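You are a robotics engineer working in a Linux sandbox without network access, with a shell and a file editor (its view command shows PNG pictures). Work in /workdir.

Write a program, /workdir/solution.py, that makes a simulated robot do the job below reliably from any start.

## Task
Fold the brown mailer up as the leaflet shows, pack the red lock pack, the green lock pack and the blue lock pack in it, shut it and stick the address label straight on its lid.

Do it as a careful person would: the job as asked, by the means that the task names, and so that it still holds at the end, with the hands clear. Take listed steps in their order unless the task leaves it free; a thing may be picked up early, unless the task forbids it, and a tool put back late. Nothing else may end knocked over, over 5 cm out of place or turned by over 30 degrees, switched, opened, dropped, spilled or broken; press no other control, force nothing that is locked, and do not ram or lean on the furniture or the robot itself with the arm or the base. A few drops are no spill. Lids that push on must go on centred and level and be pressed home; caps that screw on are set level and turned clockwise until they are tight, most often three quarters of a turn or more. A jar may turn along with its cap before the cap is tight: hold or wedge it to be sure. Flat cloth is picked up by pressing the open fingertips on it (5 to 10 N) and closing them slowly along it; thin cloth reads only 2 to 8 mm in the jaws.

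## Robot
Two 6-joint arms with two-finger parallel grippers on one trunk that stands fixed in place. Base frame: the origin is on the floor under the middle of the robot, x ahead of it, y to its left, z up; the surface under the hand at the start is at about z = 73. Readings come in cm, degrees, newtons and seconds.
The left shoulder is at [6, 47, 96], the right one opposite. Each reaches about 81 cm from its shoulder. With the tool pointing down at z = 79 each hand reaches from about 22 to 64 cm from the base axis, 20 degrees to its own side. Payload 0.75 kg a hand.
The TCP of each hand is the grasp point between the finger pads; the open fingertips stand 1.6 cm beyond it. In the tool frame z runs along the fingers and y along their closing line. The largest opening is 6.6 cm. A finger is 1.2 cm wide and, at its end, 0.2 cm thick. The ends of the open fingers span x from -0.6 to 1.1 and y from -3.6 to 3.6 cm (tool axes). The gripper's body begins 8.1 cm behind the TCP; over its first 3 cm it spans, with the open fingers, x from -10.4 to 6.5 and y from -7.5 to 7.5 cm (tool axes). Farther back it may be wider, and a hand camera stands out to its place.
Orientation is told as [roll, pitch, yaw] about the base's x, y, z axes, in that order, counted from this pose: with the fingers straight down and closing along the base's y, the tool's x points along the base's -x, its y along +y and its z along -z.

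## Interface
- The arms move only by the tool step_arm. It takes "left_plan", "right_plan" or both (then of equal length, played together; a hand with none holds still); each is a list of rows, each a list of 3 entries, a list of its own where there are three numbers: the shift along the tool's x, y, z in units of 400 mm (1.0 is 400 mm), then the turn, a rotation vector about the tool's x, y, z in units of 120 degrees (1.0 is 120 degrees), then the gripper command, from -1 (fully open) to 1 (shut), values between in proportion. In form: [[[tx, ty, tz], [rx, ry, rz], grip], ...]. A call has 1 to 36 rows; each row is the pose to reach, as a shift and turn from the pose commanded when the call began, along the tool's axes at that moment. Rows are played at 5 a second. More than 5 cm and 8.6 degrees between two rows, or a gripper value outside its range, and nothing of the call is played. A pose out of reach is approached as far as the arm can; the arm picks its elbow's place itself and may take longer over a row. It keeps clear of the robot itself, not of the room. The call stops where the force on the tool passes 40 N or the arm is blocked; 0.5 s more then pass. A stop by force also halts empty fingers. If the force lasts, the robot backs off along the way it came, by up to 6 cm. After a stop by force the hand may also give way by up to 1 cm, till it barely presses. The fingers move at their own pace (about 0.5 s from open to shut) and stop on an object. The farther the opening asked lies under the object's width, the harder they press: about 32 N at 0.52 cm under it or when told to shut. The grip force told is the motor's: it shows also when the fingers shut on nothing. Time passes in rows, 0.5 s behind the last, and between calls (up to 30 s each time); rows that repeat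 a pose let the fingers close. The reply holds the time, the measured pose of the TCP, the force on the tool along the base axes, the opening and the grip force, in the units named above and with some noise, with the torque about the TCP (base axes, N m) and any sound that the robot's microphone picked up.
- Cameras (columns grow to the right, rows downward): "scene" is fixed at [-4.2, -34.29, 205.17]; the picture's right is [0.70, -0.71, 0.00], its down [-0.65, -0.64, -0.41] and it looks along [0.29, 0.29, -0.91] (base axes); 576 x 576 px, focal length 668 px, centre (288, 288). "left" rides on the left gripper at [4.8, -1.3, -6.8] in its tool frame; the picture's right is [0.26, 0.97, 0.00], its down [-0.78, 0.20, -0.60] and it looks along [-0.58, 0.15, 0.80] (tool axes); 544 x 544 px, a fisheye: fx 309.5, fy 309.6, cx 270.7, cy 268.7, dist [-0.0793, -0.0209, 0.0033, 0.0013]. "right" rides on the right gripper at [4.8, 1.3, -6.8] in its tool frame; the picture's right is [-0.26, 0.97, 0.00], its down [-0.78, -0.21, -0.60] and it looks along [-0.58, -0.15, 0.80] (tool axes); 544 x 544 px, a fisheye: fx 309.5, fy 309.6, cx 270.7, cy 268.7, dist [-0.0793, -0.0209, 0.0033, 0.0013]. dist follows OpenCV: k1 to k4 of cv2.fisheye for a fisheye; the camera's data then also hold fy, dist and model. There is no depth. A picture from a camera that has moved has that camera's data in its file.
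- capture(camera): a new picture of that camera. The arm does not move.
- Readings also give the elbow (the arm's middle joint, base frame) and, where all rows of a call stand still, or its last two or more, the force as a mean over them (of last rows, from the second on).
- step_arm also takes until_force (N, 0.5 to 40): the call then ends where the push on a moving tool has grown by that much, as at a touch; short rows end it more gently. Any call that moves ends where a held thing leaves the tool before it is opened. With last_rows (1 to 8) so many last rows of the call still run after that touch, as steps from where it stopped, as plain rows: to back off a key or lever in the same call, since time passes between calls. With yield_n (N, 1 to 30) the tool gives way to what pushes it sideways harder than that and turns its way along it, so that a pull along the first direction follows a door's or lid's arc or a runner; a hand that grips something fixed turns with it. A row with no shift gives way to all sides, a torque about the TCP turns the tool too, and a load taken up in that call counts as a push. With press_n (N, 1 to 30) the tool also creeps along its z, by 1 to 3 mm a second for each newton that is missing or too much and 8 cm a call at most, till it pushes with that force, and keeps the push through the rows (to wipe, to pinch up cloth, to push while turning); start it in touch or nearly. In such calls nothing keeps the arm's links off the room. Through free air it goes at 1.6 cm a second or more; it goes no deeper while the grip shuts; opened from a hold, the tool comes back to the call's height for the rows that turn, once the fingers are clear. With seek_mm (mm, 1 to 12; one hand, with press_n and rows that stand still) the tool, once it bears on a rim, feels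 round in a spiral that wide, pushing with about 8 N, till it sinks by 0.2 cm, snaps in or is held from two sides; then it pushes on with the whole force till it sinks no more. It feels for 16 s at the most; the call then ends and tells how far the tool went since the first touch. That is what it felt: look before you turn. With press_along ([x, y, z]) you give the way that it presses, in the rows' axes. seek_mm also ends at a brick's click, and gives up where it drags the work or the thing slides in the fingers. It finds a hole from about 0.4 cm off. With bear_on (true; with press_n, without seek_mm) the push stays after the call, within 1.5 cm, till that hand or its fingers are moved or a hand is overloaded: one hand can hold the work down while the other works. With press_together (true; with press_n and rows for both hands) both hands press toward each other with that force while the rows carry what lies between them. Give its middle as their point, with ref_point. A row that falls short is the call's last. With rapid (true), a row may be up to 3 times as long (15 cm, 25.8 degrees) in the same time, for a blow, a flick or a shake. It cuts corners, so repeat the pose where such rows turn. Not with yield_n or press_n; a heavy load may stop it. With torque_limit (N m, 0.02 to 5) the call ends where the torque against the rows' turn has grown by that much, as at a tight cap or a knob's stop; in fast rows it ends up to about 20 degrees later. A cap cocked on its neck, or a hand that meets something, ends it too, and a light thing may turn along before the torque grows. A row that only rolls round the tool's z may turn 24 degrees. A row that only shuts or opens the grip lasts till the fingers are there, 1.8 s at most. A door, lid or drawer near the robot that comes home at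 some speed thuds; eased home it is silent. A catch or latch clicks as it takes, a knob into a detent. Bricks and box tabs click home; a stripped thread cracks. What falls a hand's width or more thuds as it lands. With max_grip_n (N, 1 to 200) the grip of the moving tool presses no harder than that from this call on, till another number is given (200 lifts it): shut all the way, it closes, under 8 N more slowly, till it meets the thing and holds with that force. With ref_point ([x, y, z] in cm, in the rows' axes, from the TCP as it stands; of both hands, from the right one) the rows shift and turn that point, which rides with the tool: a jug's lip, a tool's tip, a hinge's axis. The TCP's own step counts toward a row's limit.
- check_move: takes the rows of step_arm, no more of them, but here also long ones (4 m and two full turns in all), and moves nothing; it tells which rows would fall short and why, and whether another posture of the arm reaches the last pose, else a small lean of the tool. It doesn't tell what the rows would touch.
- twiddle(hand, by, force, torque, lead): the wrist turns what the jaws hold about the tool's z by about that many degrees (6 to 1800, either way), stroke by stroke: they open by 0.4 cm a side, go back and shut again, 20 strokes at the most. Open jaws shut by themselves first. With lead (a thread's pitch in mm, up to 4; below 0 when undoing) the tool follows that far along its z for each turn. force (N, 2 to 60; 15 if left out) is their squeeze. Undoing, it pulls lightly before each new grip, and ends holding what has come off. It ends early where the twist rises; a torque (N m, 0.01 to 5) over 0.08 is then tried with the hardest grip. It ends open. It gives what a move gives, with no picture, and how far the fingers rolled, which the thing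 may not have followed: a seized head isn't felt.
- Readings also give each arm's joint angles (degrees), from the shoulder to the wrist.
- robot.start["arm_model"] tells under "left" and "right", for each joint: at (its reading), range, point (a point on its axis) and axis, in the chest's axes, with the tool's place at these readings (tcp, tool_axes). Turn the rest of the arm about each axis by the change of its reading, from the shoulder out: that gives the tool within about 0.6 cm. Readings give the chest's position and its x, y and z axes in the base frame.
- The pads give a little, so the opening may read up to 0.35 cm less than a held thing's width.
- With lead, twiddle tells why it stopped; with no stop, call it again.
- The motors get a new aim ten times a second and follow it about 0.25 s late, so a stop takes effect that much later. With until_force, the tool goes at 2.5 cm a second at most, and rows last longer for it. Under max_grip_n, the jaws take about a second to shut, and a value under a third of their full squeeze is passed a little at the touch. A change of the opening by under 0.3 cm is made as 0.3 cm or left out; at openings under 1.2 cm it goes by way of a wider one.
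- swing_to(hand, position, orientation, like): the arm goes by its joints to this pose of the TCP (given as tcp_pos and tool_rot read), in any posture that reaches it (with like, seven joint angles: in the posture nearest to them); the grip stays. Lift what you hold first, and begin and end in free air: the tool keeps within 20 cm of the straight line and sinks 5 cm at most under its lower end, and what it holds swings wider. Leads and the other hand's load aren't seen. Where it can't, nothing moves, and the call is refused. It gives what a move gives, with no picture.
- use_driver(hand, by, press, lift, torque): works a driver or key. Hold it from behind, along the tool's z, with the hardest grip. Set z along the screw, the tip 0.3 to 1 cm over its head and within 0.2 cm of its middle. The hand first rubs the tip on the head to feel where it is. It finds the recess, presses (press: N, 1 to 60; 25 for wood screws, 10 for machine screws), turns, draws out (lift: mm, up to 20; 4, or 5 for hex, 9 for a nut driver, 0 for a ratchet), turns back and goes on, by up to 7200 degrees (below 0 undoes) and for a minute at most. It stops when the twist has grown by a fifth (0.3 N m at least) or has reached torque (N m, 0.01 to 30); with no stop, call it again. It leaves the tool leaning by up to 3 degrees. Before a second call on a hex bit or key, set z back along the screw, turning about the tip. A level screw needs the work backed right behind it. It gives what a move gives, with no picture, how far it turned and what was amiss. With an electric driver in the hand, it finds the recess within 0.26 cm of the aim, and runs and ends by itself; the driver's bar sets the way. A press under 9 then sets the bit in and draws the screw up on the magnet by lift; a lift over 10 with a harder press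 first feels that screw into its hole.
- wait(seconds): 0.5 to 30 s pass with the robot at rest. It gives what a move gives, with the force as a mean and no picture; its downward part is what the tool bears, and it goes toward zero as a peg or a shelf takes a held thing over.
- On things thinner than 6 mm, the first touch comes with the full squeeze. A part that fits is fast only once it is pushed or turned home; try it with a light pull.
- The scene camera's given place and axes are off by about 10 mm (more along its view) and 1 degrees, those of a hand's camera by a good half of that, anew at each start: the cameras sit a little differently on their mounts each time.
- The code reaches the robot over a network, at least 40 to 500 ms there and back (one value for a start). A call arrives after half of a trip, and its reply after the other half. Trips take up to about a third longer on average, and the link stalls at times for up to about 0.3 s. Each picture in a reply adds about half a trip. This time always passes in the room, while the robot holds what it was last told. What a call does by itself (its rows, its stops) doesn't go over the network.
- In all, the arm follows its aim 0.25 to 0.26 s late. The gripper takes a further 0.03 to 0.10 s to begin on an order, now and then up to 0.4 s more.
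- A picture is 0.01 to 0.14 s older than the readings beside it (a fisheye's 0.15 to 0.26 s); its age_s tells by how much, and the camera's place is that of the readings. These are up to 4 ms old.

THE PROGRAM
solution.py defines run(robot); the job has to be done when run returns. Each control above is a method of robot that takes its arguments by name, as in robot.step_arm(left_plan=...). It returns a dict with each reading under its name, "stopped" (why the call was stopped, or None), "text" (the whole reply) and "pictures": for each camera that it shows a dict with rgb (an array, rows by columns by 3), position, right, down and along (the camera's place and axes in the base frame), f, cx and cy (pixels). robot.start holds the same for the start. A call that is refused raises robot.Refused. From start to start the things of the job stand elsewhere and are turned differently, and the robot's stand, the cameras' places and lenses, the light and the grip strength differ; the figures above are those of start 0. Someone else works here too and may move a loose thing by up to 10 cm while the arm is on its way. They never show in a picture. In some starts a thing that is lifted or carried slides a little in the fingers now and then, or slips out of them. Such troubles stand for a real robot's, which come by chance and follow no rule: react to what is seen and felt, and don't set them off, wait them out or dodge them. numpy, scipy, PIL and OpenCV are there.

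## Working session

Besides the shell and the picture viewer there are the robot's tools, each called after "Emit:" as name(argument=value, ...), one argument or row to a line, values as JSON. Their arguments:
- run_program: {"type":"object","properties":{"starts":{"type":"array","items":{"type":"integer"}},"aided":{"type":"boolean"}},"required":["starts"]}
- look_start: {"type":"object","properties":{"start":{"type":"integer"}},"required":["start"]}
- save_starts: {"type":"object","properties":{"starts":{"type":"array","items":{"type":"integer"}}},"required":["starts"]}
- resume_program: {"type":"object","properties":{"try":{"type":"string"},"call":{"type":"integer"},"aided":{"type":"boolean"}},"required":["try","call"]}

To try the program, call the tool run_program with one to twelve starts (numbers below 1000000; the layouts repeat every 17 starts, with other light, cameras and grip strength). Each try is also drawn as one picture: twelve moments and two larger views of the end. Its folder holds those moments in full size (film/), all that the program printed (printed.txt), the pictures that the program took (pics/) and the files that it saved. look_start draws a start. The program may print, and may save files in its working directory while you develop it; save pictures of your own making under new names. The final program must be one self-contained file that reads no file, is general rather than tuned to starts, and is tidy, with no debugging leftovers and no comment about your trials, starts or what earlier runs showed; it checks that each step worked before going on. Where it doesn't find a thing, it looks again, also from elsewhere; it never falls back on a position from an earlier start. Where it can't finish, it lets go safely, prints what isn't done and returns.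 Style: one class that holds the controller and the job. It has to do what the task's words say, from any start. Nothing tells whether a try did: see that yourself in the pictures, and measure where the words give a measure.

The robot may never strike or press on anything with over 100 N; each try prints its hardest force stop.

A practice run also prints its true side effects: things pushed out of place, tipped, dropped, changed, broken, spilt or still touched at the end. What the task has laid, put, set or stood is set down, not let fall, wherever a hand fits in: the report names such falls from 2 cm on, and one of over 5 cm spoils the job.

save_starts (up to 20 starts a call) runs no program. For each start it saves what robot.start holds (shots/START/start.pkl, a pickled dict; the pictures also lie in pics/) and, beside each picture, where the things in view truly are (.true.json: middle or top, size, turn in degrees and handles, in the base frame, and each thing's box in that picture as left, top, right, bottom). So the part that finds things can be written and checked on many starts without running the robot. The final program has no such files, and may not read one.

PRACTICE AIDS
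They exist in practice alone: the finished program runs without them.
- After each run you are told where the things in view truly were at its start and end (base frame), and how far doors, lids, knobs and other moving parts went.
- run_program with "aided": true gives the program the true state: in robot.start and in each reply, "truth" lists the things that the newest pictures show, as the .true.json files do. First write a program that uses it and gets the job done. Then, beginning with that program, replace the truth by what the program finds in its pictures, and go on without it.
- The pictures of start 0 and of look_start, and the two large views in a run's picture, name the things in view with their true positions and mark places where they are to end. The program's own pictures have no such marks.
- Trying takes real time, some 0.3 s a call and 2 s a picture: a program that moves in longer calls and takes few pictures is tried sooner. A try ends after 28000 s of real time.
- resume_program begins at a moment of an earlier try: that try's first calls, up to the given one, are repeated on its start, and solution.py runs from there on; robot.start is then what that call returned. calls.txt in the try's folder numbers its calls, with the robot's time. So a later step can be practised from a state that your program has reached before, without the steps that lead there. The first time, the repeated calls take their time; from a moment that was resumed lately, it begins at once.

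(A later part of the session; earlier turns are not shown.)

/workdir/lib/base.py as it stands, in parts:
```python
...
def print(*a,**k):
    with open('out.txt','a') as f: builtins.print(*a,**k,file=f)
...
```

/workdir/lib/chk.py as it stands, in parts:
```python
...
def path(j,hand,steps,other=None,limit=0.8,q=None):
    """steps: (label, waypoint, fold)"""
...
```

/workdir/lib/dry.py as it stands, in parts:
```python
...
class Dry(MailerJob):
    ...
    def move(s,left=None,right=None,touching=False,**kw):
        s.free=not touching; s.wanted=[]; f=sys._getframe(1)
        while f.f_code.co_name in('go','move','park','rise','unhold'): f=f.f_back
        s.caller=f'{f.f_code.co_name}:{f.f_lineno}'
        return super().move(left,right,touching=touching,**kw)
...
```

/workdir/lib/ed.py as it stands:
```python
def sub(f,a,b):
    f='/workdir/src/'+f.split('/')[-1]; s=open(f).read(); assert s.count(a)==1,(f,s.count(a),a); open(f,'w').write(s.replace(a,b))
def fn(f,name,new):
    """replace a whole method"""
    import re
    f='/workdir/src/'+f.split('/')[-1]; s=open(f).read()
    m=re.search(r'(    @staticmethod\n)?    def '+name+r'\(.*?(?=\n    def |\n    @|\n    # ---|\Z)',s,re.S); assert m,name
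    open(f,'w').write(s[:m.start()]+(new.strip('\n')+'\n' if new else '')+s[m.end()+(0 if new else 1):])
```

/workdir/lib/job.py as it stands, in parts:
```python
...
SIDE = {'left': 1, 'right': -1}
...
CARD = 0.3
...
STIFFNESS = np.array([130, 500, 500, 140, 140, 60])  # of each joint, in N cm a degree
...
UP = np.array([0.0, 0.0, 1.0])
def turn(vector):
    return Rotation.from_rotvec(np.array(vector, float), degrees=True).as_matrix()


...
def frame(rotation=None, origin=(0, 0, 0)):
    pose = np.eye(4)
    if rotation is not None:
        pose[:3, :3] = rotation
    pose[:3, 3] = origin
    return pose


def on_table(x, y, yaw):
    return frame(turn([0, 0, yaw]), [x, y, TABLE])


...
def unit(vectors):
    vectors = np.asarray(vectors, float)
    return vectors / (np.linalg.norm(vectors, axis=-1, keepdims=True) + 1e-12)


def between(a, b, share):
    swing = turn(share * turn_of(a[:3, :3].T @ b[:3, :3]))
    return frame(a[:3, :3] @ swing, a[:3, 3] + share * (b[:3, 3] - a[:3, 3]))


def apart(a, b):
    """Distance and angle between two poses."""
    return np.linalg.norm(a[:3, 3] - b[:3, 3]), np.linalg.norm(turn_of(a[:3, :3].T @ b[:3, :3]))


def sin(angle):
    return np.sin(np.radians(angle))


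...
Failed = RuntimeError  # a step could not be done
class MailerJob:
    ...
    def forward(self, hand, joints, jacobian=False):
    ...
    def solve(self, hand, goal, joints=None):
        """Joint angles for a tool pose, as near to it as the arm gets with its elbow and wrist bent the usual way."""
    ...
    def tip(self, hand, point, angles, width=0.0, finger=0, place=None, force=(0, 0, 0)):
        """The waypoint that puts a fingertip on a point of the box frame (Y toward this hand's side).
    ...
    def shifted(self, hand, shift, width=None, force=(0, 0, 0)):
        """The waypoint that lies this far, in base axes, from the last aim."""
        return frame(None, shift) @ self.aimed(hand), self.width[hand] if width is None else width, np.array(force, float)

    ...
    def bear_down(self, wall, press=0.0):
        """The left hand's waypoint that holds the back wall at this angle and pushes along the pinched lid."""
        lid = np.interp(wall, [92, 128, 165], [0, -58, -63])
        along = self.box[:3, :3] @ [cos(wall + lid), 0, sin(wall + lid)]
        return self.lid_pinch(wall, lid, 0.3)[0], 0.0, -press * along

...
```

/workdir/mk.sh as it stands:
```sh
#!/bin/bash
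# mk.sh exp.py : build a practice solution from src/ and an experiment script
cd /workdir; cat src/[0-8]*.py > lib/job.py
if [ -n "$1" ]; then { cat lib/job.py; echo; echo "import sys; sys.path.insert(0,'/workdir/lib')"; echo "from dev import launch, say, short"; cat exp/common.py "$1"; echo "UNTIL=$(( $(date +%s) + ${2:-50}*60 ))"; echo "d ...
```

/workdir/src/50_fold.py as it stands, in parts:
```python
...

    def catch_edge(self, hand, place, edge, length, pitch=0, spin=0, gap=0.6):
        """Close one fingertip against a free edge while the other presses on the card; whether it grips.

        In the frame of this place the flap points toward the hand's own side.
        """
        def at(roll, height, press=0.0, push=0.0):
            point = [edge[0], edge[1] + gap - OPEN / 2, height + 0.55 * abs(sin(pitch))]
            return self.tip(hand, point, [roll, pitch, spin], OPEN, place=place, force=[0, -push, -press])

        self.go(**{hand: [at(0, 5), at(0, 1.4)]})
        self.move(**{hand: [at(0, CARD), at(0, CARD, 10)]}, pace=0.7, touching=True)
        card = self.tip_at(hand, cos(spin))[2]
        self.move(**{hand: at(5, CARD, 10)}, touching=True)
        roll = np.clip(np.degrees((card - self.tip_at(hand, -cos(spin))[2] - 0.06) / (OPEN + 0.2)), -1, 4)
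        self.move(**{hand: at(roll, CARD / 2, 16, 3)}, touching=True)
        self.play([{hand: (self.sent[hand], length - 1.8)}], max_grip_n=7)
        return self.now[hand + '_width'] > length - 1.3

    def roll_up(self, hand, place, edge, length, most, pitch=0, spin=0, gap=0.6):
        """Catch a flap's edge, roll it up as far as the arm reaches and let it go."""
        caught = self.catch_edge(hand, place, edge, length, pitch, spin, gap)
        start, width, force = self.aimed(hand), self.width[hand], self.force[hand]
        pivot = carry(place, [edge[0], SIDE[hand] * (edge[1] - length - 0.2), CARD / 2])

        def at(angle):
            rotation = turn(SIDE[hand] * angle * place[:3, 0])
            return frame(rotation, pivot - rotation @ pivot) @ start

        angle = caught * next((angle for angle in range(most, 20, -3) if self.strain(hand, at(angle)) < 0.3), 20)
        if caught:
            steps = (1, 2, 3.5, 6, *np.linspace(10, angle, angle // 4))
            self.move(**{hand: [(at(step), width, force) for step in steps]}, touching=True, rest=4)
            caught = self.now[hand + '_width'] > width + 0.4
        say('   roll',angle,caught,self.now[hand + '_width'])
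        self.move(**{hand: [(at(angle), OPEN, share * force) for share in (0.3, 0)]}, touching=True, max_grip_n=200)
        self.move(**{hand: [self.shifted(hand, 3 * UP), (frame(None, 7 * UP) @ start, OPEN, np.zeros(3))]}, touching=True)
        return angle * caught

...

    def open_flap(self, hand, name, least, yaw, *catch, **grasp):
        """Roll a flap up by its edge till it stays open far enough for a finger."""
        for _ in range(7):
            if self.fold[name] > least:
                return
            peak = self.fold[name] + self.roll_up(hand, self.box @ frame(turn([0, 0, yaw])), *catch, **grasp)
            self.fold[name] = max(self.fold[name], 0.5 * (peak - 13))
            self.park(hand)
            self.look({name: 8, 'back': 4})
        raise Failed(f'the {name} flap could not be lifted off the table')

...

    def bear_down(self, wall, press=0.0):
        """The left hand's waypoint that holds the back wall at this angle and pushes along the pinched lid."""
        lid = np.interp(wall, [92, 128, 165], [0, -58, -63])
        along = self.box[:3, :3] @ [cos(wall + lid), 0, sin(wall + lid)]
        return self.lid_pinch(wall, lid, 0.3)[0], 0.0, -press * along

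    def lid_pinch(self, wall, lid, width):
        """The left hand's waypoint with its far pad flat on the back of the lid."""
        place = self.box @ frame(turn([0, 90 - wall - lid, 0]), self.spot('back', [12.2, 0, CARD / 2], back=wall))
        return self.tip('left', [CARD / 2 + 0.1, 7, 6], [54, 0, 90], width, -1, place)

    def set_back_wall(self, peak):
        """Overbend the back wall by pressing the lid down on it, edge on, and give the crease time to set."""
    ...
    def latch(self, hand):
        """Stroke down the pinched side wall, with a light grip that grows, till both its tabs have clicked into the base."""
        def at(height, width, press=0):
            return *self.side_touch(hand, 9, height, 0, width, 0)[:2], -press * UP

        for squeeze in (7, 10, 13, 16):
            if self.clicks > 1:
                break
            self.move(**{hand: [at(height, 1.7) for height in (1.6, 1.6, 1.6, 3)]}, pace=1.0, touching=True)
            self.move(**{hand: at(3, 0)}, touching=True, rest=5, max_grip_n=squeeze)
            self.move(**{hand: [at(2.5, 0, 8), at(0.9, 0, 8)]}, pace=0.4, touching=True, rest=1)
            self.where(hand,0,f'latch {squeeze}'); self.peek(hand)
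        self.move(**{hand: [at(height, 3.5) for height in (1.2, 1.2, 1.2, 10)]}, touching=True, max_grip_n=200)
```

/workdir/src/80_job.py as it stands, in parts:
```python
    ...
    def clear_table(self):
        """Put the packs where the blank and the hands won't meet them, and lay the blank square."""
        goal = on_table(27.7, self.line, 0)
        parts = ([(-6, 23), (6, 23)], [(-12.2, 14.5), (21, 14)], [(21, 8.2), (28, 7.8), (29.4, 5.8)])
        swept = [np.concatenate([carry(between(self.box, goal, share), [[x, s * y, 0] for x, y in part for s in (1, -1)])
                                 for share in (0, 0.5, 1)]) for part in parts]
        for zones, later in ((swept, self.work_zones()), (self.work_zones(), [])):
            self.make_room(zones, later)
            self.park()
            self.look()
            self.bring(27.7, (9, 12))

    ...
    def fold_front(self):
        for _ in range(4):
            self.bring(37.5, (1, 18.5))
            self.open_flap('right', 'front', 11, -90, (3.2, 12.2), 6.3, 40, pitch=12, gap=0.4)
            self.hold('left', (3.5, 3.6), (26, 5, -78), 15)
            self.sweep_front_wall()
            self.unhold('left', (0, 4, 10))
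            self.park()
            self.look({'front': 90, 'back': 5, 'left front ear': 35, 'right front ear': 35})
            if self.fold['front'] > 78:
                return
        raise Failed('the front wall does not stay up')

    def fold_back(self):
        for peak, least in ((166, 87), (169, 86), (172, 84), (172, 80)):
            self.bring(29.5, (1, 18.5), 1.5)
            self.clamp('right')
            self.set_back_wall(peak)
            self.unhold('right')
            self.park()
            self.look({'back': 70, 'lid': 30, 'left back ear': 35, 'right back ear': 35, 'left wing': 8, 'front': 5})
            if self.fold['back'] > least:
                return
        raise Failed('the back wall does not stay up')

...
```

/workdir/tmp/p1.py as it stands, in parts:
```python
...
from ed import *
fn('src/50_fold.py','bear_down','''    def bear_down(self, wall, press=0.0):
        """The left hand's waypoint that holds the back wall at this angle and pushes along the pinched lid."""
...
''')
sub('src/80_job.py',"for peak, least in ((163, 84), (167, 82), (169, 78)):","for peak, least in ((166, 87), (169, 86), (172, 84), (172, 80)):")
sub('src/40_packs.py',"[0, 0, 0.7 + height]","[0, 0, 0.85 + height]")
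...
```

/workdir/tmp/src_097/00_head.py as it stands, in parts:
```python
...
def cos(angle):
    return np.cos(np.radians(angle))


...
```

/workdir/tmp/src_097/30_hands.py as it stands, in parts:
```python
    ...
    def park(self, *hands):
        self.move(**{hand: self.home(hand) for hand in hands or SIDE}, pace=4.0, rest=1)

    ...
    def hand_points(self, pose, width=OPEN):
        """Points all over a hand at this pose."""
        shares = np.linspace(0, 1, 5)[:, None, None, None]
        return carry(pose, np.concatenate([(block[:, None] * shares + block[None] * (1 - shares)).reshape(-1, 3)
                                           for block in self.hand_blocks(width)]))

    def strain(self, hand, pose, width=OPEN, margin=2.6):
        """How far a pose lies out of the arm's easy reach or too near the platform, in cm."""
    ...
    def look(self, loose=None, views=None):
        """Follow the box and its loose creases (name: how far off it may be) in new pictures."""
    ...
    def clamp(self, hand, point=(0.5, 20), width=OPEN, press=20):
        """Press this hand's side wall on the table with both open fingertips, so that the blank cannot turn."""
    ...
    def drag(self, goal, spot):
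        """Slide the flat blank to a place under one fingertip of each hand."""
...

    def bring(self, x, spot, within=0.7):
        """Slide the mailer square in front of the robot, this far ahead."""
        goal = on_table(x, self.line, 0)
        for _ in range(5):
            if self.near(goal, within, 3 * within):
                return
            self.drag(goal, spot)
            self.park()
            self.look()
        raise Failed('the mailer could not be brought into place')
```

```bash
cd /workdir && grep -n "bring(\|drag(" src/*.py; cat > tmp/p3.py <<'E'
import sys; sys.path.insert(0,'lib')
from ed import *
fn('src/30_hands.py','drag','''    def drag(self, goal):
        """Slide the blank to a place under one fingertip of each hand: on the back ears while they lie flat, else on the sides.

        There the fingertips trail the wrists, as they would dig in when pushed ahead upright.
        """
        spot, angles = ((9, 12), [0, 0, 0]) if self.fold['back'] < 15 else ((-3, 18.5), [0, 20, 0])
        start, ways = self.box, {}
        self.move(**{hand: [self.tip(hand, [*spot, z], angles) for z in (6, 1.2)] for hand in SIDE})
        for hand in SIDE:
            poses = [self.tip(hand, [*spot, CARD + 0.3 * sin(angles[1])], angles, place=between(start, goal, share))[0]
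                     for share in (0, 0, 0, 0.33, 0.67, 1)]
            along = unit(poses[-1][:3, 3] - poses[0][:3, 3])
            ways[hand] = [(pose, 0.0, force) for pose, force in zip(poses, [0 * UP, -12 * UP] + [6 * along - 12 * UP] * 4)]
        self.move(**ways, pace=1.2, touching=True)
        self.box = goal
        self.move(**{hand: [self.shifted(hand, z * UP) for z in (0.5, 6)] for hand in SIDE}, touching=True)
''')
sub('src/30_hands.py',"def bring(self, x, spot, within=0.7):","def bring(self, x, within=0.7):")
sub('src/30_hands.py',"self.drag(goal, spot)","self.drag(goal)")
s=open('src/80_job.py').read()
s=s.replace(", (9, 12))",")").replace(", (1, 18.5))",")").replace(", (1, 18.5), 1.5)",", 1.5)")
open('src/80_job.py','w').write(s)
sub('src/50_fold.py',"def catch_edge(self, hand, place, edge, length, pitch=0, spin=0, gap=0.6):","def catch_edge(self, hand, place, edge, length, squeeze, pitch=0, spin=0, gap=0.6):")
sub('src/50_fold.py',"max_grip_n=7)\n        return","max_grip_n=squeeze)\n        say('   catch',squeeze,self.now[hand+'_width'],self.now[hand+'_grasp_force'],round(roll,1))\n        return")
sub('src/50_fold.py',"def roll_up(self, hand, place, edge, length, most, pitch=0, spin=0, gap=0.6):","def roll_up(self, hand, place, edge, length, most, **grasp):")
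sub('src/50_fold.py',"self.catch_edge(hand, place, edge, length, pitch, spin, gap)","self.catch_edge(hand, place, edge, length, **grasp)")
fn('src/50_fold.py','open_flap','''    def open_flap(self, hand, name, least, yaw, *catch, squeeze=7, **grasp):
        """Roll a flap up by its edge till it stays open far enough for a finger; after a slip the grip is changed."""
        slips = 0
        for _ in range(10):
            if self.fold[name] > least:
                return
            angle = self.roll_up(hand, self.box @ frame(turn([0, 0, yaw])), *catch, squeeze=squeeze + (0, 1, -1, 2)[slips % 4], **grasp)
            slips += not angle
            self.fold[name] = max(self.fold[name], 0.5 * (self.fold[name] + angle - 13))
            self.park(hand)
            self.look({name: 8, 'back': 4})
        raise Failed(f'the {name} flap could not be lifted off the table')
''')
sub('src/80_job.py',"6.3, 40, pitch=12, gap=0.4)","6.3, 40, squeeze=8, pitch=12, gap=0.4)")
E
python3 tmp/p3.py; grep -n "bring(\|drag(" src/*.py; ./mk.sh; cat > tmp/e18.py <<'E'
import sys; sys.path.insert(0,'/workdir/lib')
import dry
from dry import *
for run in ('97_48','97_43'):
  for mark,x in (('raise_lid',37.5),('fold_front',29.5),('fold_back',37.5)):
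    j=dry.start(run,mark,1.5); j.piles=True; j.all=True
    print(run,mark,j.box[:2,3].round(1),{k:round(v) for k,v in j.fold.items() if abs(v)>3})
    j.drag(on_table(x,j.line,0)); j.park()
j=dry.start('97_48','fold_front',1.0); j.piles=True; j.all=True; j.box=on_table(29.5,1,0)
j.robot=type('R',(),{'wait':lambda s,seconds:j.now})(); j.clamp('right'); j.set_back_wall(166)
E
python3 tmp/e18.py
```

```text
src/30_hands.py:85:    def drag(self, goal, spot):
src/30_hands.py:98:    def bring(self, x, spot, within=0.7):
src/30_hands.py:104:            self.drag(goal, spot)
src/80_job.py:21:            self.bring(27.7, (9, 12))
src/80_job.py:26:            self.bring(27.7, (9, 12))
src/80_job.py:41:            self.bring(37.5, (1, 18.5))
src/80_job.py:54:            self.bring(29.5, (1, 18.5), 1.5)
src/80_job.py:68:        self.bring(37.5, (1, 18.5), 1.5)
src/30_hands.py:85:    def drag(self, goal):
src/30_hands.py:102:    def bring(self, x, within=0.7):
src/30_hands.py:108:            self.drag(goal)
src/80_job.py:21:            self.bring(27.7)
src/80_job.py:26:            self.bring(27.7)
src/80_job.py:41:            self.bring(37.5)
src/80_job.py:54:            self.bring(29.5, 1.5)
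src/80_job.py:68:        self.bring(37.5, 1.5)
97_48 raise_lid [27.6  0.1] {'back': 36, 'left wing': 17}
   drag:961 touch {'l f+:Linner': -0.1, 'l f-:Linner': -0.1, 'r f+:Rinner': -0.1, 'r f-:Rinner': -0.1, 'l rail:Lwing': 0.7}
97_48 fold_front [37.8  1.4] {'front': 90, 'back': 30, 'left front ear': -27, 'left wing': 17, 'right front ear': -26}
   drag:961 touch {'l f+:Linner': -0.1, 'l f-:Linner': -0.1, 'r f+:Rinner': -0.1, 'r f-:Rinner': -0.1}
97_48 fold_back [29.1  1.3] {'front': 89, 'back': 92, 'lid': -26, 'left front ear': -27, 'left back ear': -42, 'left wing': 3, 'right front ear': -26, 'right back ear': -42}
   drag:955 free {'l d405:Lwing': 1.1, 'r d405:Rwing': 1.3}
   drag:961 touch {'l wrist:Lwing': 0.7, 'r f+:Rinner': -0.1, 'r f-:Rinner': -0.1, 'l f+:Linner': -0.1, 'l f-:Linner': -0.1, 'l rail:Lwing': -1.5, 'r rail:Rwing': -1.5, 'l s-:Lwing': 0.9, 'l fish:Lwing': 1.2, 'r s+:Rwing': 1.4}
   <module>:8 free {'l d405:Lwing': 1.3, 'r d405:Rwing': 1.4}
97_43 raise_lid [27.9  0.5] {'back': 36, 'left wing': 17}
   drag:961 touch {'l f+:Linner': -0.1, 'l f-:Linner': -0.1, 'r f+:Rinner': -0.1, 'r f-:Rinner': -0.1, 'l rail:Lwing': 0.7, 'l s-:Lwing': 1.1}
97_43 fold_front [37.1  0.8] {'front': 91, 'back': 30, 'left front ear': -29, 'left wing': 17, 'right front ear': -28}
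   drag:961 touch {'r f+:Rinner': -0.1, 'r f-:Rinner': -0.1}
97_43 fold_back [30.1  1.2] {'front': 90, 'back': 83, 'lid': -20, 'left front ear': -29, 'left back ear': -17, 'left wing': 12, 'right front ear': -28, 'right back ear': -18}
   drag:955 free {'l d405:Lwing': 1.1, 'r d405:Rwing': 1.0}
   drag:961 touch {'l f+:Linner': -0.1, 'l f-:Linner': -0.1, 'r f+:Rinner': -0.1, 'r f-:Rinner': -0.1, 'l wrist:Lwing': 1.1, 'l rail:Lwing': -1.5, 'r rail:Rwing': -1.5, 'l s-:Lwing': 1.3}
   <module>:8 free {'l d405:Lwing': 1.1, 'r d405:Rwing': 1.2}
   clamp:939 touch {'r f+:Rinner': -0.1}
   clamp:942 touch {'r f-:Rinner': -0.1, 'r f+:Rinner': -0.1}
   swing_back_wall:1249 touch {'l f+:Lwing': -1.1, 'l s+:Lwing': 0.2, 'l f+:lid': -0.3}
   set_back_wall:1280 touch {'l reach': 0.6}
   set_back_wall:1280 touch {'l reach': -0.1, 'l platform': 0.8}
   set_back_wall:1290 touch {'l f+:lid': -0.2, 'l f+:Lwing': -0.2, 'l fish:Lwing': 0.8}
```

```bash
cd /workdir && python3 - <<'E'
import sys; sys.path.insert(0,'lib')
from ed import *
sub('src/30_hands.py',"((-3, 18.5), [0, 20, 0])","((-3, 20), [12, 20, 0])")
E
./mk.sh; python3 tmp/e18.py | head -14; cat > tmp/e19.py <<'E'
import sys; sys.path.insert(0,'/workdir/lib')
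import dry
from dry import *
j=dry.start('97_48','fold_front',1.0)
print(j.chain['left']['limits'])
for x,y in ((28.5,1),(29.5,1),(31,1),(29.5,-2)):
  j.box=on_table(x,y,0); print(x,y)
  for w in (92,110,128,140,150,160,170,175):
    p=j.bear_down(w)[0]; q=j.solve('left',p); P=j.hand_points(p,0)
    print('  ',w,q.round(0),np.round(apart(j.forward('left',q),p),1),'platform',np.maximum(P[:,0]-18,P[:,2]-83.7).min().round(1),'low',(P[:,2].min()-73).round(1))
j.box=on_table(29.5,1,0)
p=j.tip('left',[-3,20,0.3],[12,20,0])[0]; q=j.solve('left',p); J=j.forward('left',q,True)[1]
r=1.6*p[:3,2]; Jt=J[:3]+np.cross(J[3:].T,r).T
C=Jt@np.diag(np.radians(1/STIFFNESS))@Jt.T; print(C[2]/C[2,2],C[2,2],q.round(),j.strain('left',p,0))
E
python3 tmp/e19.py
```

```text
97_48 raise_lid [27.6  0.1] {'back': 36, 'left wing': 17}
   drag:961 touch {'l f+:Linner': -0.1, 'r f+:Rinner': -0.1, 'r f-:Rinner': -0.1, 'l f-:Linner': -0.1}
97_48 fold_front [37.8  1.4] {'front': 90, 'back': 30, 'left front ear': -27, 'left wing': 17, 'right front ear': -26}
   drag:961 touch {'l pack green': 1.4, 'l f+:Linner': -0.1, 'r f+:Rinner': -0.1, 'r f-:Rinner': -0.1, 'l f-:Linner': -0.1}
97_48 fold_back [29.1  1.3] {'front': 89, 'back': 92, 'lid': -26, 'left front ear': -27, 'left back ear': -42, 'left wing': 3, 'right front ear': -26, 'right back ear': -42}
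   drag:961 touch {'l f+:Linner': -0.1, 'r f+:Rinner': -0.1, 'r f-:Rinner': -0.1, 'l f-:Linner': -0.1, 'l rail:Lwing': 0.3, 'r rail:Rwing': 1.2}
97_43 raise_lid [27.9  0.5] {'back': 36, 'left wing': 17}
   drag:961 touch {'l f+:Linner': -0.1, 'r f+:Rinner': -0.1, 'r f-:Rinner': -0.1, 'l f-:Linner': -0.1}
97_43 fold_front [37.1  0.8] {'front': 91, 'back': 30, 'left front ear': -29, 'left wing': 17, 'right front ear': -28}
   drag:961 touch {'l f+:Linner': -0.1, 'r f+:Rinner': -0.1, 'r f-:Rinner': -0.1}
97_43 fold_back [30.1  1.2] {'front': 90, 'back': 83, 'lid': -20, 'left front ear': -29, 'left back ear': -17, 'left wing': 12, 'right front ear': -28, 'right back ear': -18}
   drag:961 touch {'l f+:Linner': -0.1, 'r f+:Rinner': -0.1, 'r f-:Rinner': -0.1, 'l f-:Linner': -0.1, 'l rail:Lwing': 0.7, 'r rail:Rwing': 1.1}
   clamp:939 touch {'r f+:Rinner': -0.1}
   clamp:942 touch {'r f-:Rinner': -0.1, 'r f+:Rinner': -0.1}
[[-175.  175.]
 [-104.   70.]
 [   2.  178.]
 [-175.  175.]
 [-105.  126.]
 [-175.  175.]]
28.5 1
   92 [  38.   21.  120.   94.   39. -132.] [0. 0.] platform 8.1 low 12.0
   110 [  37.   24.  117.   86.   45. -119.] [0. 0.] platform 8.3 low 11.3
   128 [  35.   28.  114.   83.   52. -109.] [0. 0.] platform 8.8 low 9.5
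   140 [  39.   24.  122.   93.   44. -126.] [0. 0.] platform 5.8 low 9.4
   150 [  43.   23.  128.  107.   39. -144.] [0. 0.] platform 3.5 low 8.9
   160 [  47.   23.  133.  126.   37. -165.] [0. 0.] platform 1.5 low 7.7
   170 [  50.   23.  134.  130.   34. -172.] [0.4 6.6] platform -0.4 low 5.9
   175 [  51.   23.  133.  128.   32. -172.] [ 0.6 11.4] platform -1.5 low 5.0
29.5 1
   92 [  37.   22.  119.   92.   39. -131.] [0. 0.] platform 9.1 low 12.0
   110 [  36.   25.  115.   85.   46. -117.] [0. 0.] platform 9.3 low 11.3
   128 [  34.   29.  112.   81.   52. -108.] [0. 0.] platform 9.8 low 9.5
   140 [  38.   25.  120.   92.   44. -124.] [0. 0.] platform 6.8 low 9.4
   150 [  42.   24.  126.  105.   39. -142.] [0. 0.] platform 4.5 low 8.9
   160 [  46.   23.  131.  123.   37. -163.] [0. 0.] platform 2.4 low 7.7
   170 [  49.   24.  133.  129.   35. -172.] [0.3 5.9] platform 0.3 low 5.9
   175 [  50.   24.  132.  127.   32. -172.] [ 0.6 10.8] platform -0.7 low 5.0
31 1
   92 [  36.   24.  116.   89.   40. -129.] [0. 0.] platform 10.6 low 12.0
   110 [  34.   26.  112.   82.   47. -115.] [0. 0.] platform 10.8 low 11.3
   128 [  33.   31.  109.   79.   53. -106.] [0. 0.] platform 11.3 low 9.5
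   140 [  37.   27.  117.   89.   45. -122.] [0. 0.] platform 8.3 low 9.4
   150 [  40.   25.  124.  102.   40. -139.] [0. 0.] platform 6.0 low 8.9
   160 [  44.   24.  129.  119.   37. -161.] [0. 0.] platform 3.7 low 7.7
   170 [  47.   25.  131.  127.   35. -172.] [0.3 5. ] platform 1.5 low 5.9
   175 [  48.   25.  131.  125.   33. -172.] [0.5 9.9] platform 0.3 low 5.0
29.5 -2
   92 [  41.   25.  114.   92.   37. -128.] [0. 0.] platform 9.1 low 12.0
   110 [  39.   27.  111.   85.   43. -114.] [0. 0.] platform 9.3 low 11.3
   128 [  38.   31.  108.   82.   50. -105.] [0. 0.] platform 9.8 low 9.5
   140 [  42.   28.  116.   92.   42. -121.] [0. 0.] platform 6.8 low 9.4
   150 [  46.   26.  122.  106.   37. -139.] [0. 0.] platform 4.5 low 8.9
   160 [  50.   25.  126.  124.   34. -161.] [0. 0.] platform 2.4 low 7.7
   170 [  53.   26.  128.  132.   32. -172.] [0.3 5.1] platform 0.3 low 5.9
   175 [  54.   26.  127.  130.   30. -172.] [0.5 9.9] platform -0.7 low 5.0
[ 0.4 -0.6  1. ] 0.04848850015015702 [ 38.  30. 119.  31.  44.  10.] 9.644145468396928e-07
```

```bash
cd /workdir && python3 - <<'E'
import sys; sys.path.insert(0,'lib')
from ed import *
sub('src/30_hands.py',"((-3, 20), [12, 20, 0])","((-3.5, 20.3), [12, 18, 0])")
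fn('src/50_fold.py','bear_down','''    def bear_down(self, wall, press=0.0):
        """The left hand's waypoint that holds the back wall at this angle and pushes along the pinched lid."""
        slope = np.interp(wall, [92, 128, 150, 165], [92, 72, 87, 94])
        along = self.box[:3, :3] @ [cos(slope), 0, sin(slope)]
        return self.lid_pinch(wall, slope - wall, 0.3)[0], 0.0, -press * along
''')
sub('src/80_job.py',"self.bring(29.5, 1.5)","self.bring(30, 1.2)")
E
./mk.sh; python3 tmp/e18.py; sed -n '/def blank_panels/,/^$/p' src/00_head.py | head -5; grep -n "inner" src/00_head.py; ./mk.sh exp/all.py 65
```

```text
97_48 raise_lid [27.6  0.1] {'back': 36, 'left wing': 17}
   drag:961 touch {'l f+:Linner': -0.1, 'r f-:Rinner': -0.1, 'l f-:Linner': -0.1, 'r f+:Rinner': -0.1}
97_48 fold_front [37.8  1.4] {'front': 90, 'back': 30, 'left front ear': -27, 'left wing': 17, 'right front ear': -26}
   drag:961 touch {'l f+:Linner': -0.1, 'l f-:Linner': -0.1, 'r f+:Rinner': -0.1, 'r f-:Rinner': -0.1}
97_48 fold_back [29.1  1.3] {'front': 89, 'back': 92, 'lid': -26, 'left front ear': -27, 'left back ear': -42, 'left wing': 3, 'right front ear': -26, 'right back ear': -42}
   drag:961 touch {'l f+:Linner': -0.1, 'l f-:Linner': -0.1, 'r f-:Rinner': -0.1, 'l rail:Lwing': 0.6, 'r f+:Rinner': -0.1}
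97_43 raise_lid [27.9  0.5] {'back': 36, 'left wing': 17}
   drag:961 touch {'l f+:Linner': -0.1, 'r f+:Rinner': -0.1, 'r f-:Rinner': -0.1, 'l f-:Linner': -0.1}
97_43 fold_front [37.1  0.8] {'front': 91, 'back': 30, 'left front ear': -29, 'left wing': 17, 'right front ear': -28}
   drag:961 touch {'l f+:Linner': -0.1, 'l f-:Linner': -0.1, 'r f+:Rinner': -0.1, 'r f-:Rinner': -0.1}
97_43 fold_back [30.1  1.2] {'front': 90, 'back': 83, 'lid': -20, 'left front ear': -29, 'left back ear': -17, 'left wing': 12, 'right front ear': -28, 'right back ear': -18}
   drag:961 touch {'l f+:Linner': -0.1, 'r f+:Rinner': -0.1, 'r f-:Rinner': -0.1, 'l f-:Linner': -0.1, 'l rail:Lwing': 1.0, 'r rail:Rwing': 1.4}
   clamp:939 touch {'r f+:Rinner': -0.1}
   clamp:942 touch {'r f-:Rinner': -0.1, 'r f+:Rinner': -0.1}
   swing_back_wall:1249 touch {'l f+:Lwing': -1.1, 'l s+:Lwing': 0.2, 'l f+:lid': -0.3}
   set_back_wall:1290 touch {'l f+:lid': -0.2, 'l f+:Lwing': -0.2, 'l fish:Lwing': 0.8}
def blank_panels():
    """The flat blank. Each panel: parent, crease's distance, outward direction, outline."""
    def both(half):
        return half + [(x, -y) for x, y in half[::-1]]

115:    inner = [(-5.7, 16.3), (-5.5, 22.55), (-4.3, 22.55), (-4.1, 22.85), (-2.2, 22.85), (-1.9, 22.55)]
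116:    inner += [(-x, y) for x, y in inner[::-1]]
131:                ('inner', f'{side} top', 16.3, inner)):
```

Emit:
run_program(
  starts=[34,35,37,40,41,43,44,45,47,49,53,56],
  aided=true,
)

```text
start 34: the program ran to its end; ended at 267 s after 142 calls; force stops 5, the hardest at 40 N; side effects: none; picture: runs/098_start34/film.png
truly, at the start (base frame, cm): brown mailer middle [25.6, -6.6, 73.1], turned -99.0 degrees; red lock pack middle [24.1, 25.1, 74.0], turned -94.0 degrees; brown mailer inside top [26.0, -6.7, 73.3], turned -99.0 degrees; green lock pack middle [34.4, 27.2, 74.0], turned 88.0 degrees; blue lock pack middle [49.9, 16.1, 74.0], turned -44.0 degrees; address label middle [45.3, -35.6, 80.5], turned -74.0 degrees; brown mailer back wall middle [34.5, -8.0, 73.1], turned to -0.0 degrees (shut 90.0, open 0.0); brown mailer front wall middle [16.7, -5.2, 73.1], turned to 0.0 degrees (shut 90.0, open 0.0); brown mailer right outer wall middle [23.6, -19.0, 73.1], turned to -0.0 degrees (shut 90.0, open 0.0); brown mailer left inner wall middle [28.5, 12.6, 73.1], turned to 0.0 degrees (shut 90.0, open 0.0); brown mailer right back ear middle [32.6, -19.5, 73.1], turned to 0.0 degrees (shut 90.0, open 0.0); brown mailer left wall top middle [28.0, 9.2, 73.1], turned to 0.0 degrees (shut 90.0, open 0.0); brown mailer left outer wall middle [27.5, 5.7, 73.1], turned to -0.0 degrees (shut 90.0, open 0.0); brown mailer left back ear middle [36.2, 3.5, 73.1], turned to 0.0 degrees (shut 90.0, open 0.0); brown mailer right wall top middle [23.1, -22.4, 73.1], turned to 0.0 degrees (shut 90.0, open 0.0); brown mailer right front ear middle [15.0, -16.7, 73.1], turned to -0.0 degrees (shut 90.0, open 0.0)
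truly, at the end (base frame, cm): brown mailer middle [37.5, 0.8, 73.1], turned -90.0 degrees; red lock pack middle [55.8, 20.3, 74.0], turned 89.0 degrees; brown mailer inside top [37.9, 0.8, 73.3], turned -90.0 degrees; green lock pack middle [55.8, 13.5, 74.0], turned 90.0 degrees; blue lock pack middle [55.7, 27.4, 74.0], turned -90.0 degrees; address label middle [45.3, -35.6, 80.5], turned -74.0 degrees; brown mailer left inner wall middle [37.6, 20.2, 73.2], turned to 0.1 degrees (shut 90.0, open 0.0); brown mailer left wall top middle [37.6, 16.8, 73.2], turned to -0.1 degrees (shut 90.0, open 0.0); brown mailer right inner wall middle [37.4, -18.6, 73.2], turned to 0.2 degrees (shut 90.0, open 0.0); brown mailer right wall top middle [37.5, -15.2, 73.2], turned to -0.2 degrees (shut 90.0, open 0.0); brown mailer left lid wing middle [53.4, 11.2, 80.2], turned to 17.9 degrees (shut 90.0, open 0.0); brown mailer right back ear middle [45.9, -10.9, 74.8], turned to 0.1 degrees (shut 90.0, open 0.0); brown mailer left back ear middle [46.0, 12.4, 74.8], turned to 0.2 degrees (shut 90.0, open 0.0); brown mailer right lid wing middle [53.7, -9.8, 79.5], turned to 0.1 degrees (shut 90.0, open 0.0); brown mailer left outer wall middle [37.6, 13.3, 73.2], turned to 0.0 degrees (shut 90.0, open 0.0); brown mailer right outer wall middle [37.5, -11.7, 73.2], turned to 0.0 degrees (shut 90.0, open 0.0)
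truly, parts that move: brown mailer back wall turns from 90 (shut) to 0 (open) degrees: -0 at the start, -0.1 to -0 on the way, 0 at the end; brown mailer front wall turns from 90 (shut) to 0 (open) degrees: 0 at the start, 0 to 0 on the way, 0 at the end; brown mailer right outer wall turns from 90 (shut) to 0 (open) degrees: -0 at the start, -0.2 to 2.3 on the way, 0 at the end; brown mailer left inner wall turns from 90 (shut) to 0 (open) degrees: 0 at the start, 0 to 0.3 on the way, 0.1 at the end; brown mailer right back ear turns from 90 (shut) to 0 (open) degrees: 0 at the start, -1.9 to 0.1 on the way, 0.1 at the end; brown mailer left wall top turns from 90 (shut) to 0 (open) degrees: 0 at the start, -0.3 to 0 on the way, -0.1 at the end; brown mailer left outer wall turns from 90 (shut) to 0 (open) degrees: -0 at the start, -0.2 to -0 on the way, 0 at the end; brown mailer left back ear turns from 90 (shut) to 0 (open) degrees: 0 at the start, -0.1 to 0.2 on the way, 0.2 at the end

start 35: the program ran to its end; ended at 774 s after 327 calls; force stops 4, the hardest at 40 N; side effects: none; picture: runs/098_start35/film.png
truly, at the start (base frame, cm): brown mailer middle [25.8, 3.1, 73.1], turned -69.0 degrees; red lock pack middle [43.1, 15.8, 74.3], turned -174.0 degrees; brown mailer inside top [26.2, 3.3, 73.3], turned -69.0 degrees; green lock pack middle [31.3, 27.7, 74.0], turned -151.0 degrees; blue lock pack middle [52.3, 27.7, 74.0], turned 166.0 degrees; address label middle [26.6, -35.8, 80.5], turned -93.0 degrees; brown mailer right wall top middle [31.7, -11.8, 73.1], turned to -0.0 degrees (shut 90.0, open 0.0); brown mailer right outer wall middle [30.4, -8.5, 73.1], turned to -0.0 degrees (shut 90.0, open 0.0); brown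 mailer right inner wall middle [32.9, -15.0, 73.1], turned to -0.0 degrees (shut 90.0, open 0.0); brown mailer right back ear middle [38.4, -4.5, 73.1], turned to 0.0 degrees (shut 90.0, open 0.0); brown mailer left lid wing middle [38.8, 19.5, 73.1], turned to 0.0 degrees (shut 90.0, open 0.0); brown mailer right front ear middle [21.8, -11.0, 73.1], turned to -0.0 degrees (shut 90.0, open 0.0); brown mailer left back ear middle [29.9, 17.2, 73.1], turned to 0.0 degrees (shut 90.0, open 0.0); brown mailer right lid wing middle [46.4, -0.1, 73.1], turned to 0.0 degrees (shut 90.0, open 0.0); brown mailer back wall middle [34.3, 6.4, 73.1], turned to -0.0 degrees (shut 90.0, open 0.0); brown mailer lid middle [42.5, 9.7, 73.1], turned to -0.0 degrees (shut 90.0, open 0.0)
truly, at the end (base frame, cm): brown mailer middle [38.5, 3.0, 73.1], turned -89.0 degrees; red lock pack middle [55.8, 27.8, 76.0], turned 90.0 degrees; brown mailer inside top [38.9, 3.1, 73.3], turned -89.0 degrees; green lock pack middle [55.6, 20.7, 74.0], turned 90.0 degrees; blue lock pack middle [55.7, 27.5, 74.0], turned 91.0 degrees; address label middle [26.6, -35.8, 80.5], turned -93.0 degrees; brown mailer left inner wall middle [38.3, 17.4, 81.1], turned to 80.4 degrees (shut 90.0, open 0.0); brown mailer left lid wing middle [48.7, 13.6, 84.0], turned to 16.1 degrees (shut 90.0, open 0.0); brown mailer left wall top middle [38.3, 16.8, 78.0], turned to -45.1 degrees (shut 90.0, open 0.0); brown mailer right lid wing middle [49.4, -7.4, 83.5], turned to 0.1 degrees (shut 90.0, open 0.0); brown mailer left back ear middle [42.1, 12.4, 76.5], turned to 82.6 degrees (shut 90.0, open 0.0); brown mailer left outer wall middle [38.4, 14.4, 75.6], turned to 49.9 degrees (shut 90.0, open 0.0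); brown mailer left front ear middle [35.2, 12.1, 76.1], turned to 87.6 degrees (shut 90.0, open 0.0); brown mailer right inner wall middle [38.7, -16.3, 74.0], turned to 14.6 degrees (shut 90.0, open 0.0); brown mailer lid middle [49.3, 3.2, 83.5], turned to -37.6 degrees (shut 90.0, open 0.0); brown mailer right wall top middle [38.7, -12.9, 73.2], turned to 0.5 degrees (shut 90.0, open 0.0)
truly, parts that move: brown mailer right wall top turns from 90 (shut) to 0 (open) degrees: -0 at the start, -1.5 to 2.6 on the way, 0.5 at the end; brown mailer right outer wall turns from 90 (shut) to 0 (open) degrees: -0 at the start, -0.2 to 2.4 on the way, 0 at the end; brown mailer right inner wall turns from 90 (shut) to 0 (open) degrees: -0 at the start, -0 to 42.5 on the way, 14.6 at the end; brown mailer right back ear turns from 90 (shut) to 0 (open) degrees: 0 at the start, -68.9 to 0.1 on the way, -44.7 at the end; brown mailer left lid wing turns from 90 (shut) to 0 (open) degrees: 0 at the start, 0 to 42.7 on the way, 16.1 at the end; brown mailer right front ear turns from 90 (shut) to 0 (open) degrees: -0 at the start, -50.7 to 2 on the way, -9.4 at the end; brown mailer left back ear turns from 90 (shut) to 0 (open) degrees: 0 at the start, -78.8 to 147.2 on the way, 82.6 at the end; brown mailer right lid wing turns from 90 (shut) to 0 (open) degrees: 0 at the start, 0 to 0.2 on the way, 0.1 at the end

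start 37: the program ran to its end; ended at 455 s after 221 calls; force stops 3, the hardest at 40 N; side effects: none; picture: runs/098_start37/film.png
truly, at the start (base frame, cm): brown mailer middle [27.2, -11.2, 73.1], turned -68.0 degrees; red lock pack middle [32.1, 10.9, 74.0], turned -111.0 degrees; brown mailer inside top [27.6, -11.0, 73.3], turned -68.0 degrees; green lock pack middle [29.3, 20.9, 74.0], turned -160.0 degrees; blue lock pack middle [56.6, 13.8, 74.0], turned 39.0 degrees; address label middle [27.4, -43.7, 80.5], turned -74.0 degrees; brown mailer left lid wing middle [39.8, 5.5, 73.1], turned to 0.0 degrees (shut 90.0, open 0.0); brown mailer left back ear middle [31.0, 3.0, 73.1], turned to 0.0 degrees (shut 90.0, open 0.0); brown mailer right back ear middle [39.9, -18.5, 73.1], turned to 0.0 degrees (shut 90.0, open 0.0); brown mailer right outer wall middle [32.0, -22.7, 73.1], turned to -0.0 degrees (shut 90.0, open 0.0); brown mailer lid middle [43.8, -4.3, 73.1], turned to -0.0 degrees (shut 90.0, open 0.0); brown mailer right wall top middle [33.3, -25.9, 73.1], turned to 0.0 degrees (shut 90.0, open 0.0); brown mailer tuck flap middle [51.7, -1.0, 73.1], turned to -0.0 degrees (shut 90.0, open 0.0); brown mailer back wall middle [35.6, -7.7, 73.1], turned to -0.0 degrees (shut 90.0, open 0.0); brown mailer right inner wall middle [34.6, -29.1, 73.1], turned to 0.0 degrees (shut 90.0, open 0.0); brown mailer right lid wing middle [47.9, -14.0, 73.1], turned to 0.0 degrees (shut 90.0, open 0.0)
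truly, at the end (base frame, cm): brown mailer middle [32.7, 1.4, 73.2], turned -83.0 degrees; red lock pack middle [56.1, 20.2, 76.0], turned 89.0 degrees; brown mailer inside top [33.1, 1.5, 73.3], turned -83.0 degrees; green lock pack middle [58.2, 11.8, 74.0], turned -93.0 degrees; blue lock pack middle [55.9, 20.3, 74.0], turned 89.0 degrees; address label middle [27.4, -43.7, 80.5], turned -74.0 degrees; brown mailer left lid wing middle [41.7, 13.1, 84.1], turned to 17.5 degrees (shut 90.0, open 0.0); brown mailer right lid wing middle [44.8, -7.6, 83.6], turned to 0.2 degrees (shut 90.0, open 0.0); brown mailer tuck flap middle [49.3, 3.6, 89.7], turned to 0.3 degrees (shut 90.0, open 0.0); brown mailer left back ear middle [39.2, 13.4, 75.9], turned to -37.6 degrees (shut 90.0, open 0.0); brown mailer lid middle [43.5, 2.8, 83.5], turned to -34.8 degrees (shut 90.0, open 0.0); brown mailer right back ear middle [42.0, -8.5, 75.9], turned to -38.2 degrees (shut 90.0, open 0.0); brown mailer right inner wall middle [35.2, -17.8, 73.2], turned to 0.0 degrees (shut 90.0, open 0.0); brown mailer right wall top middle [34.7, -14.4, 73.2], turned to -0.0 degrees (shut 90.0, open 0.0); brown mailer right front ear middle [27.4, -10.8, 76.1], turned to -18.8 degrees (shut 90.0, open 0.0); brown mailer right outer wall middle [34.3, -11.0, 73.2], turned to -0.0 degrees (shut 90.0, open 0.0)
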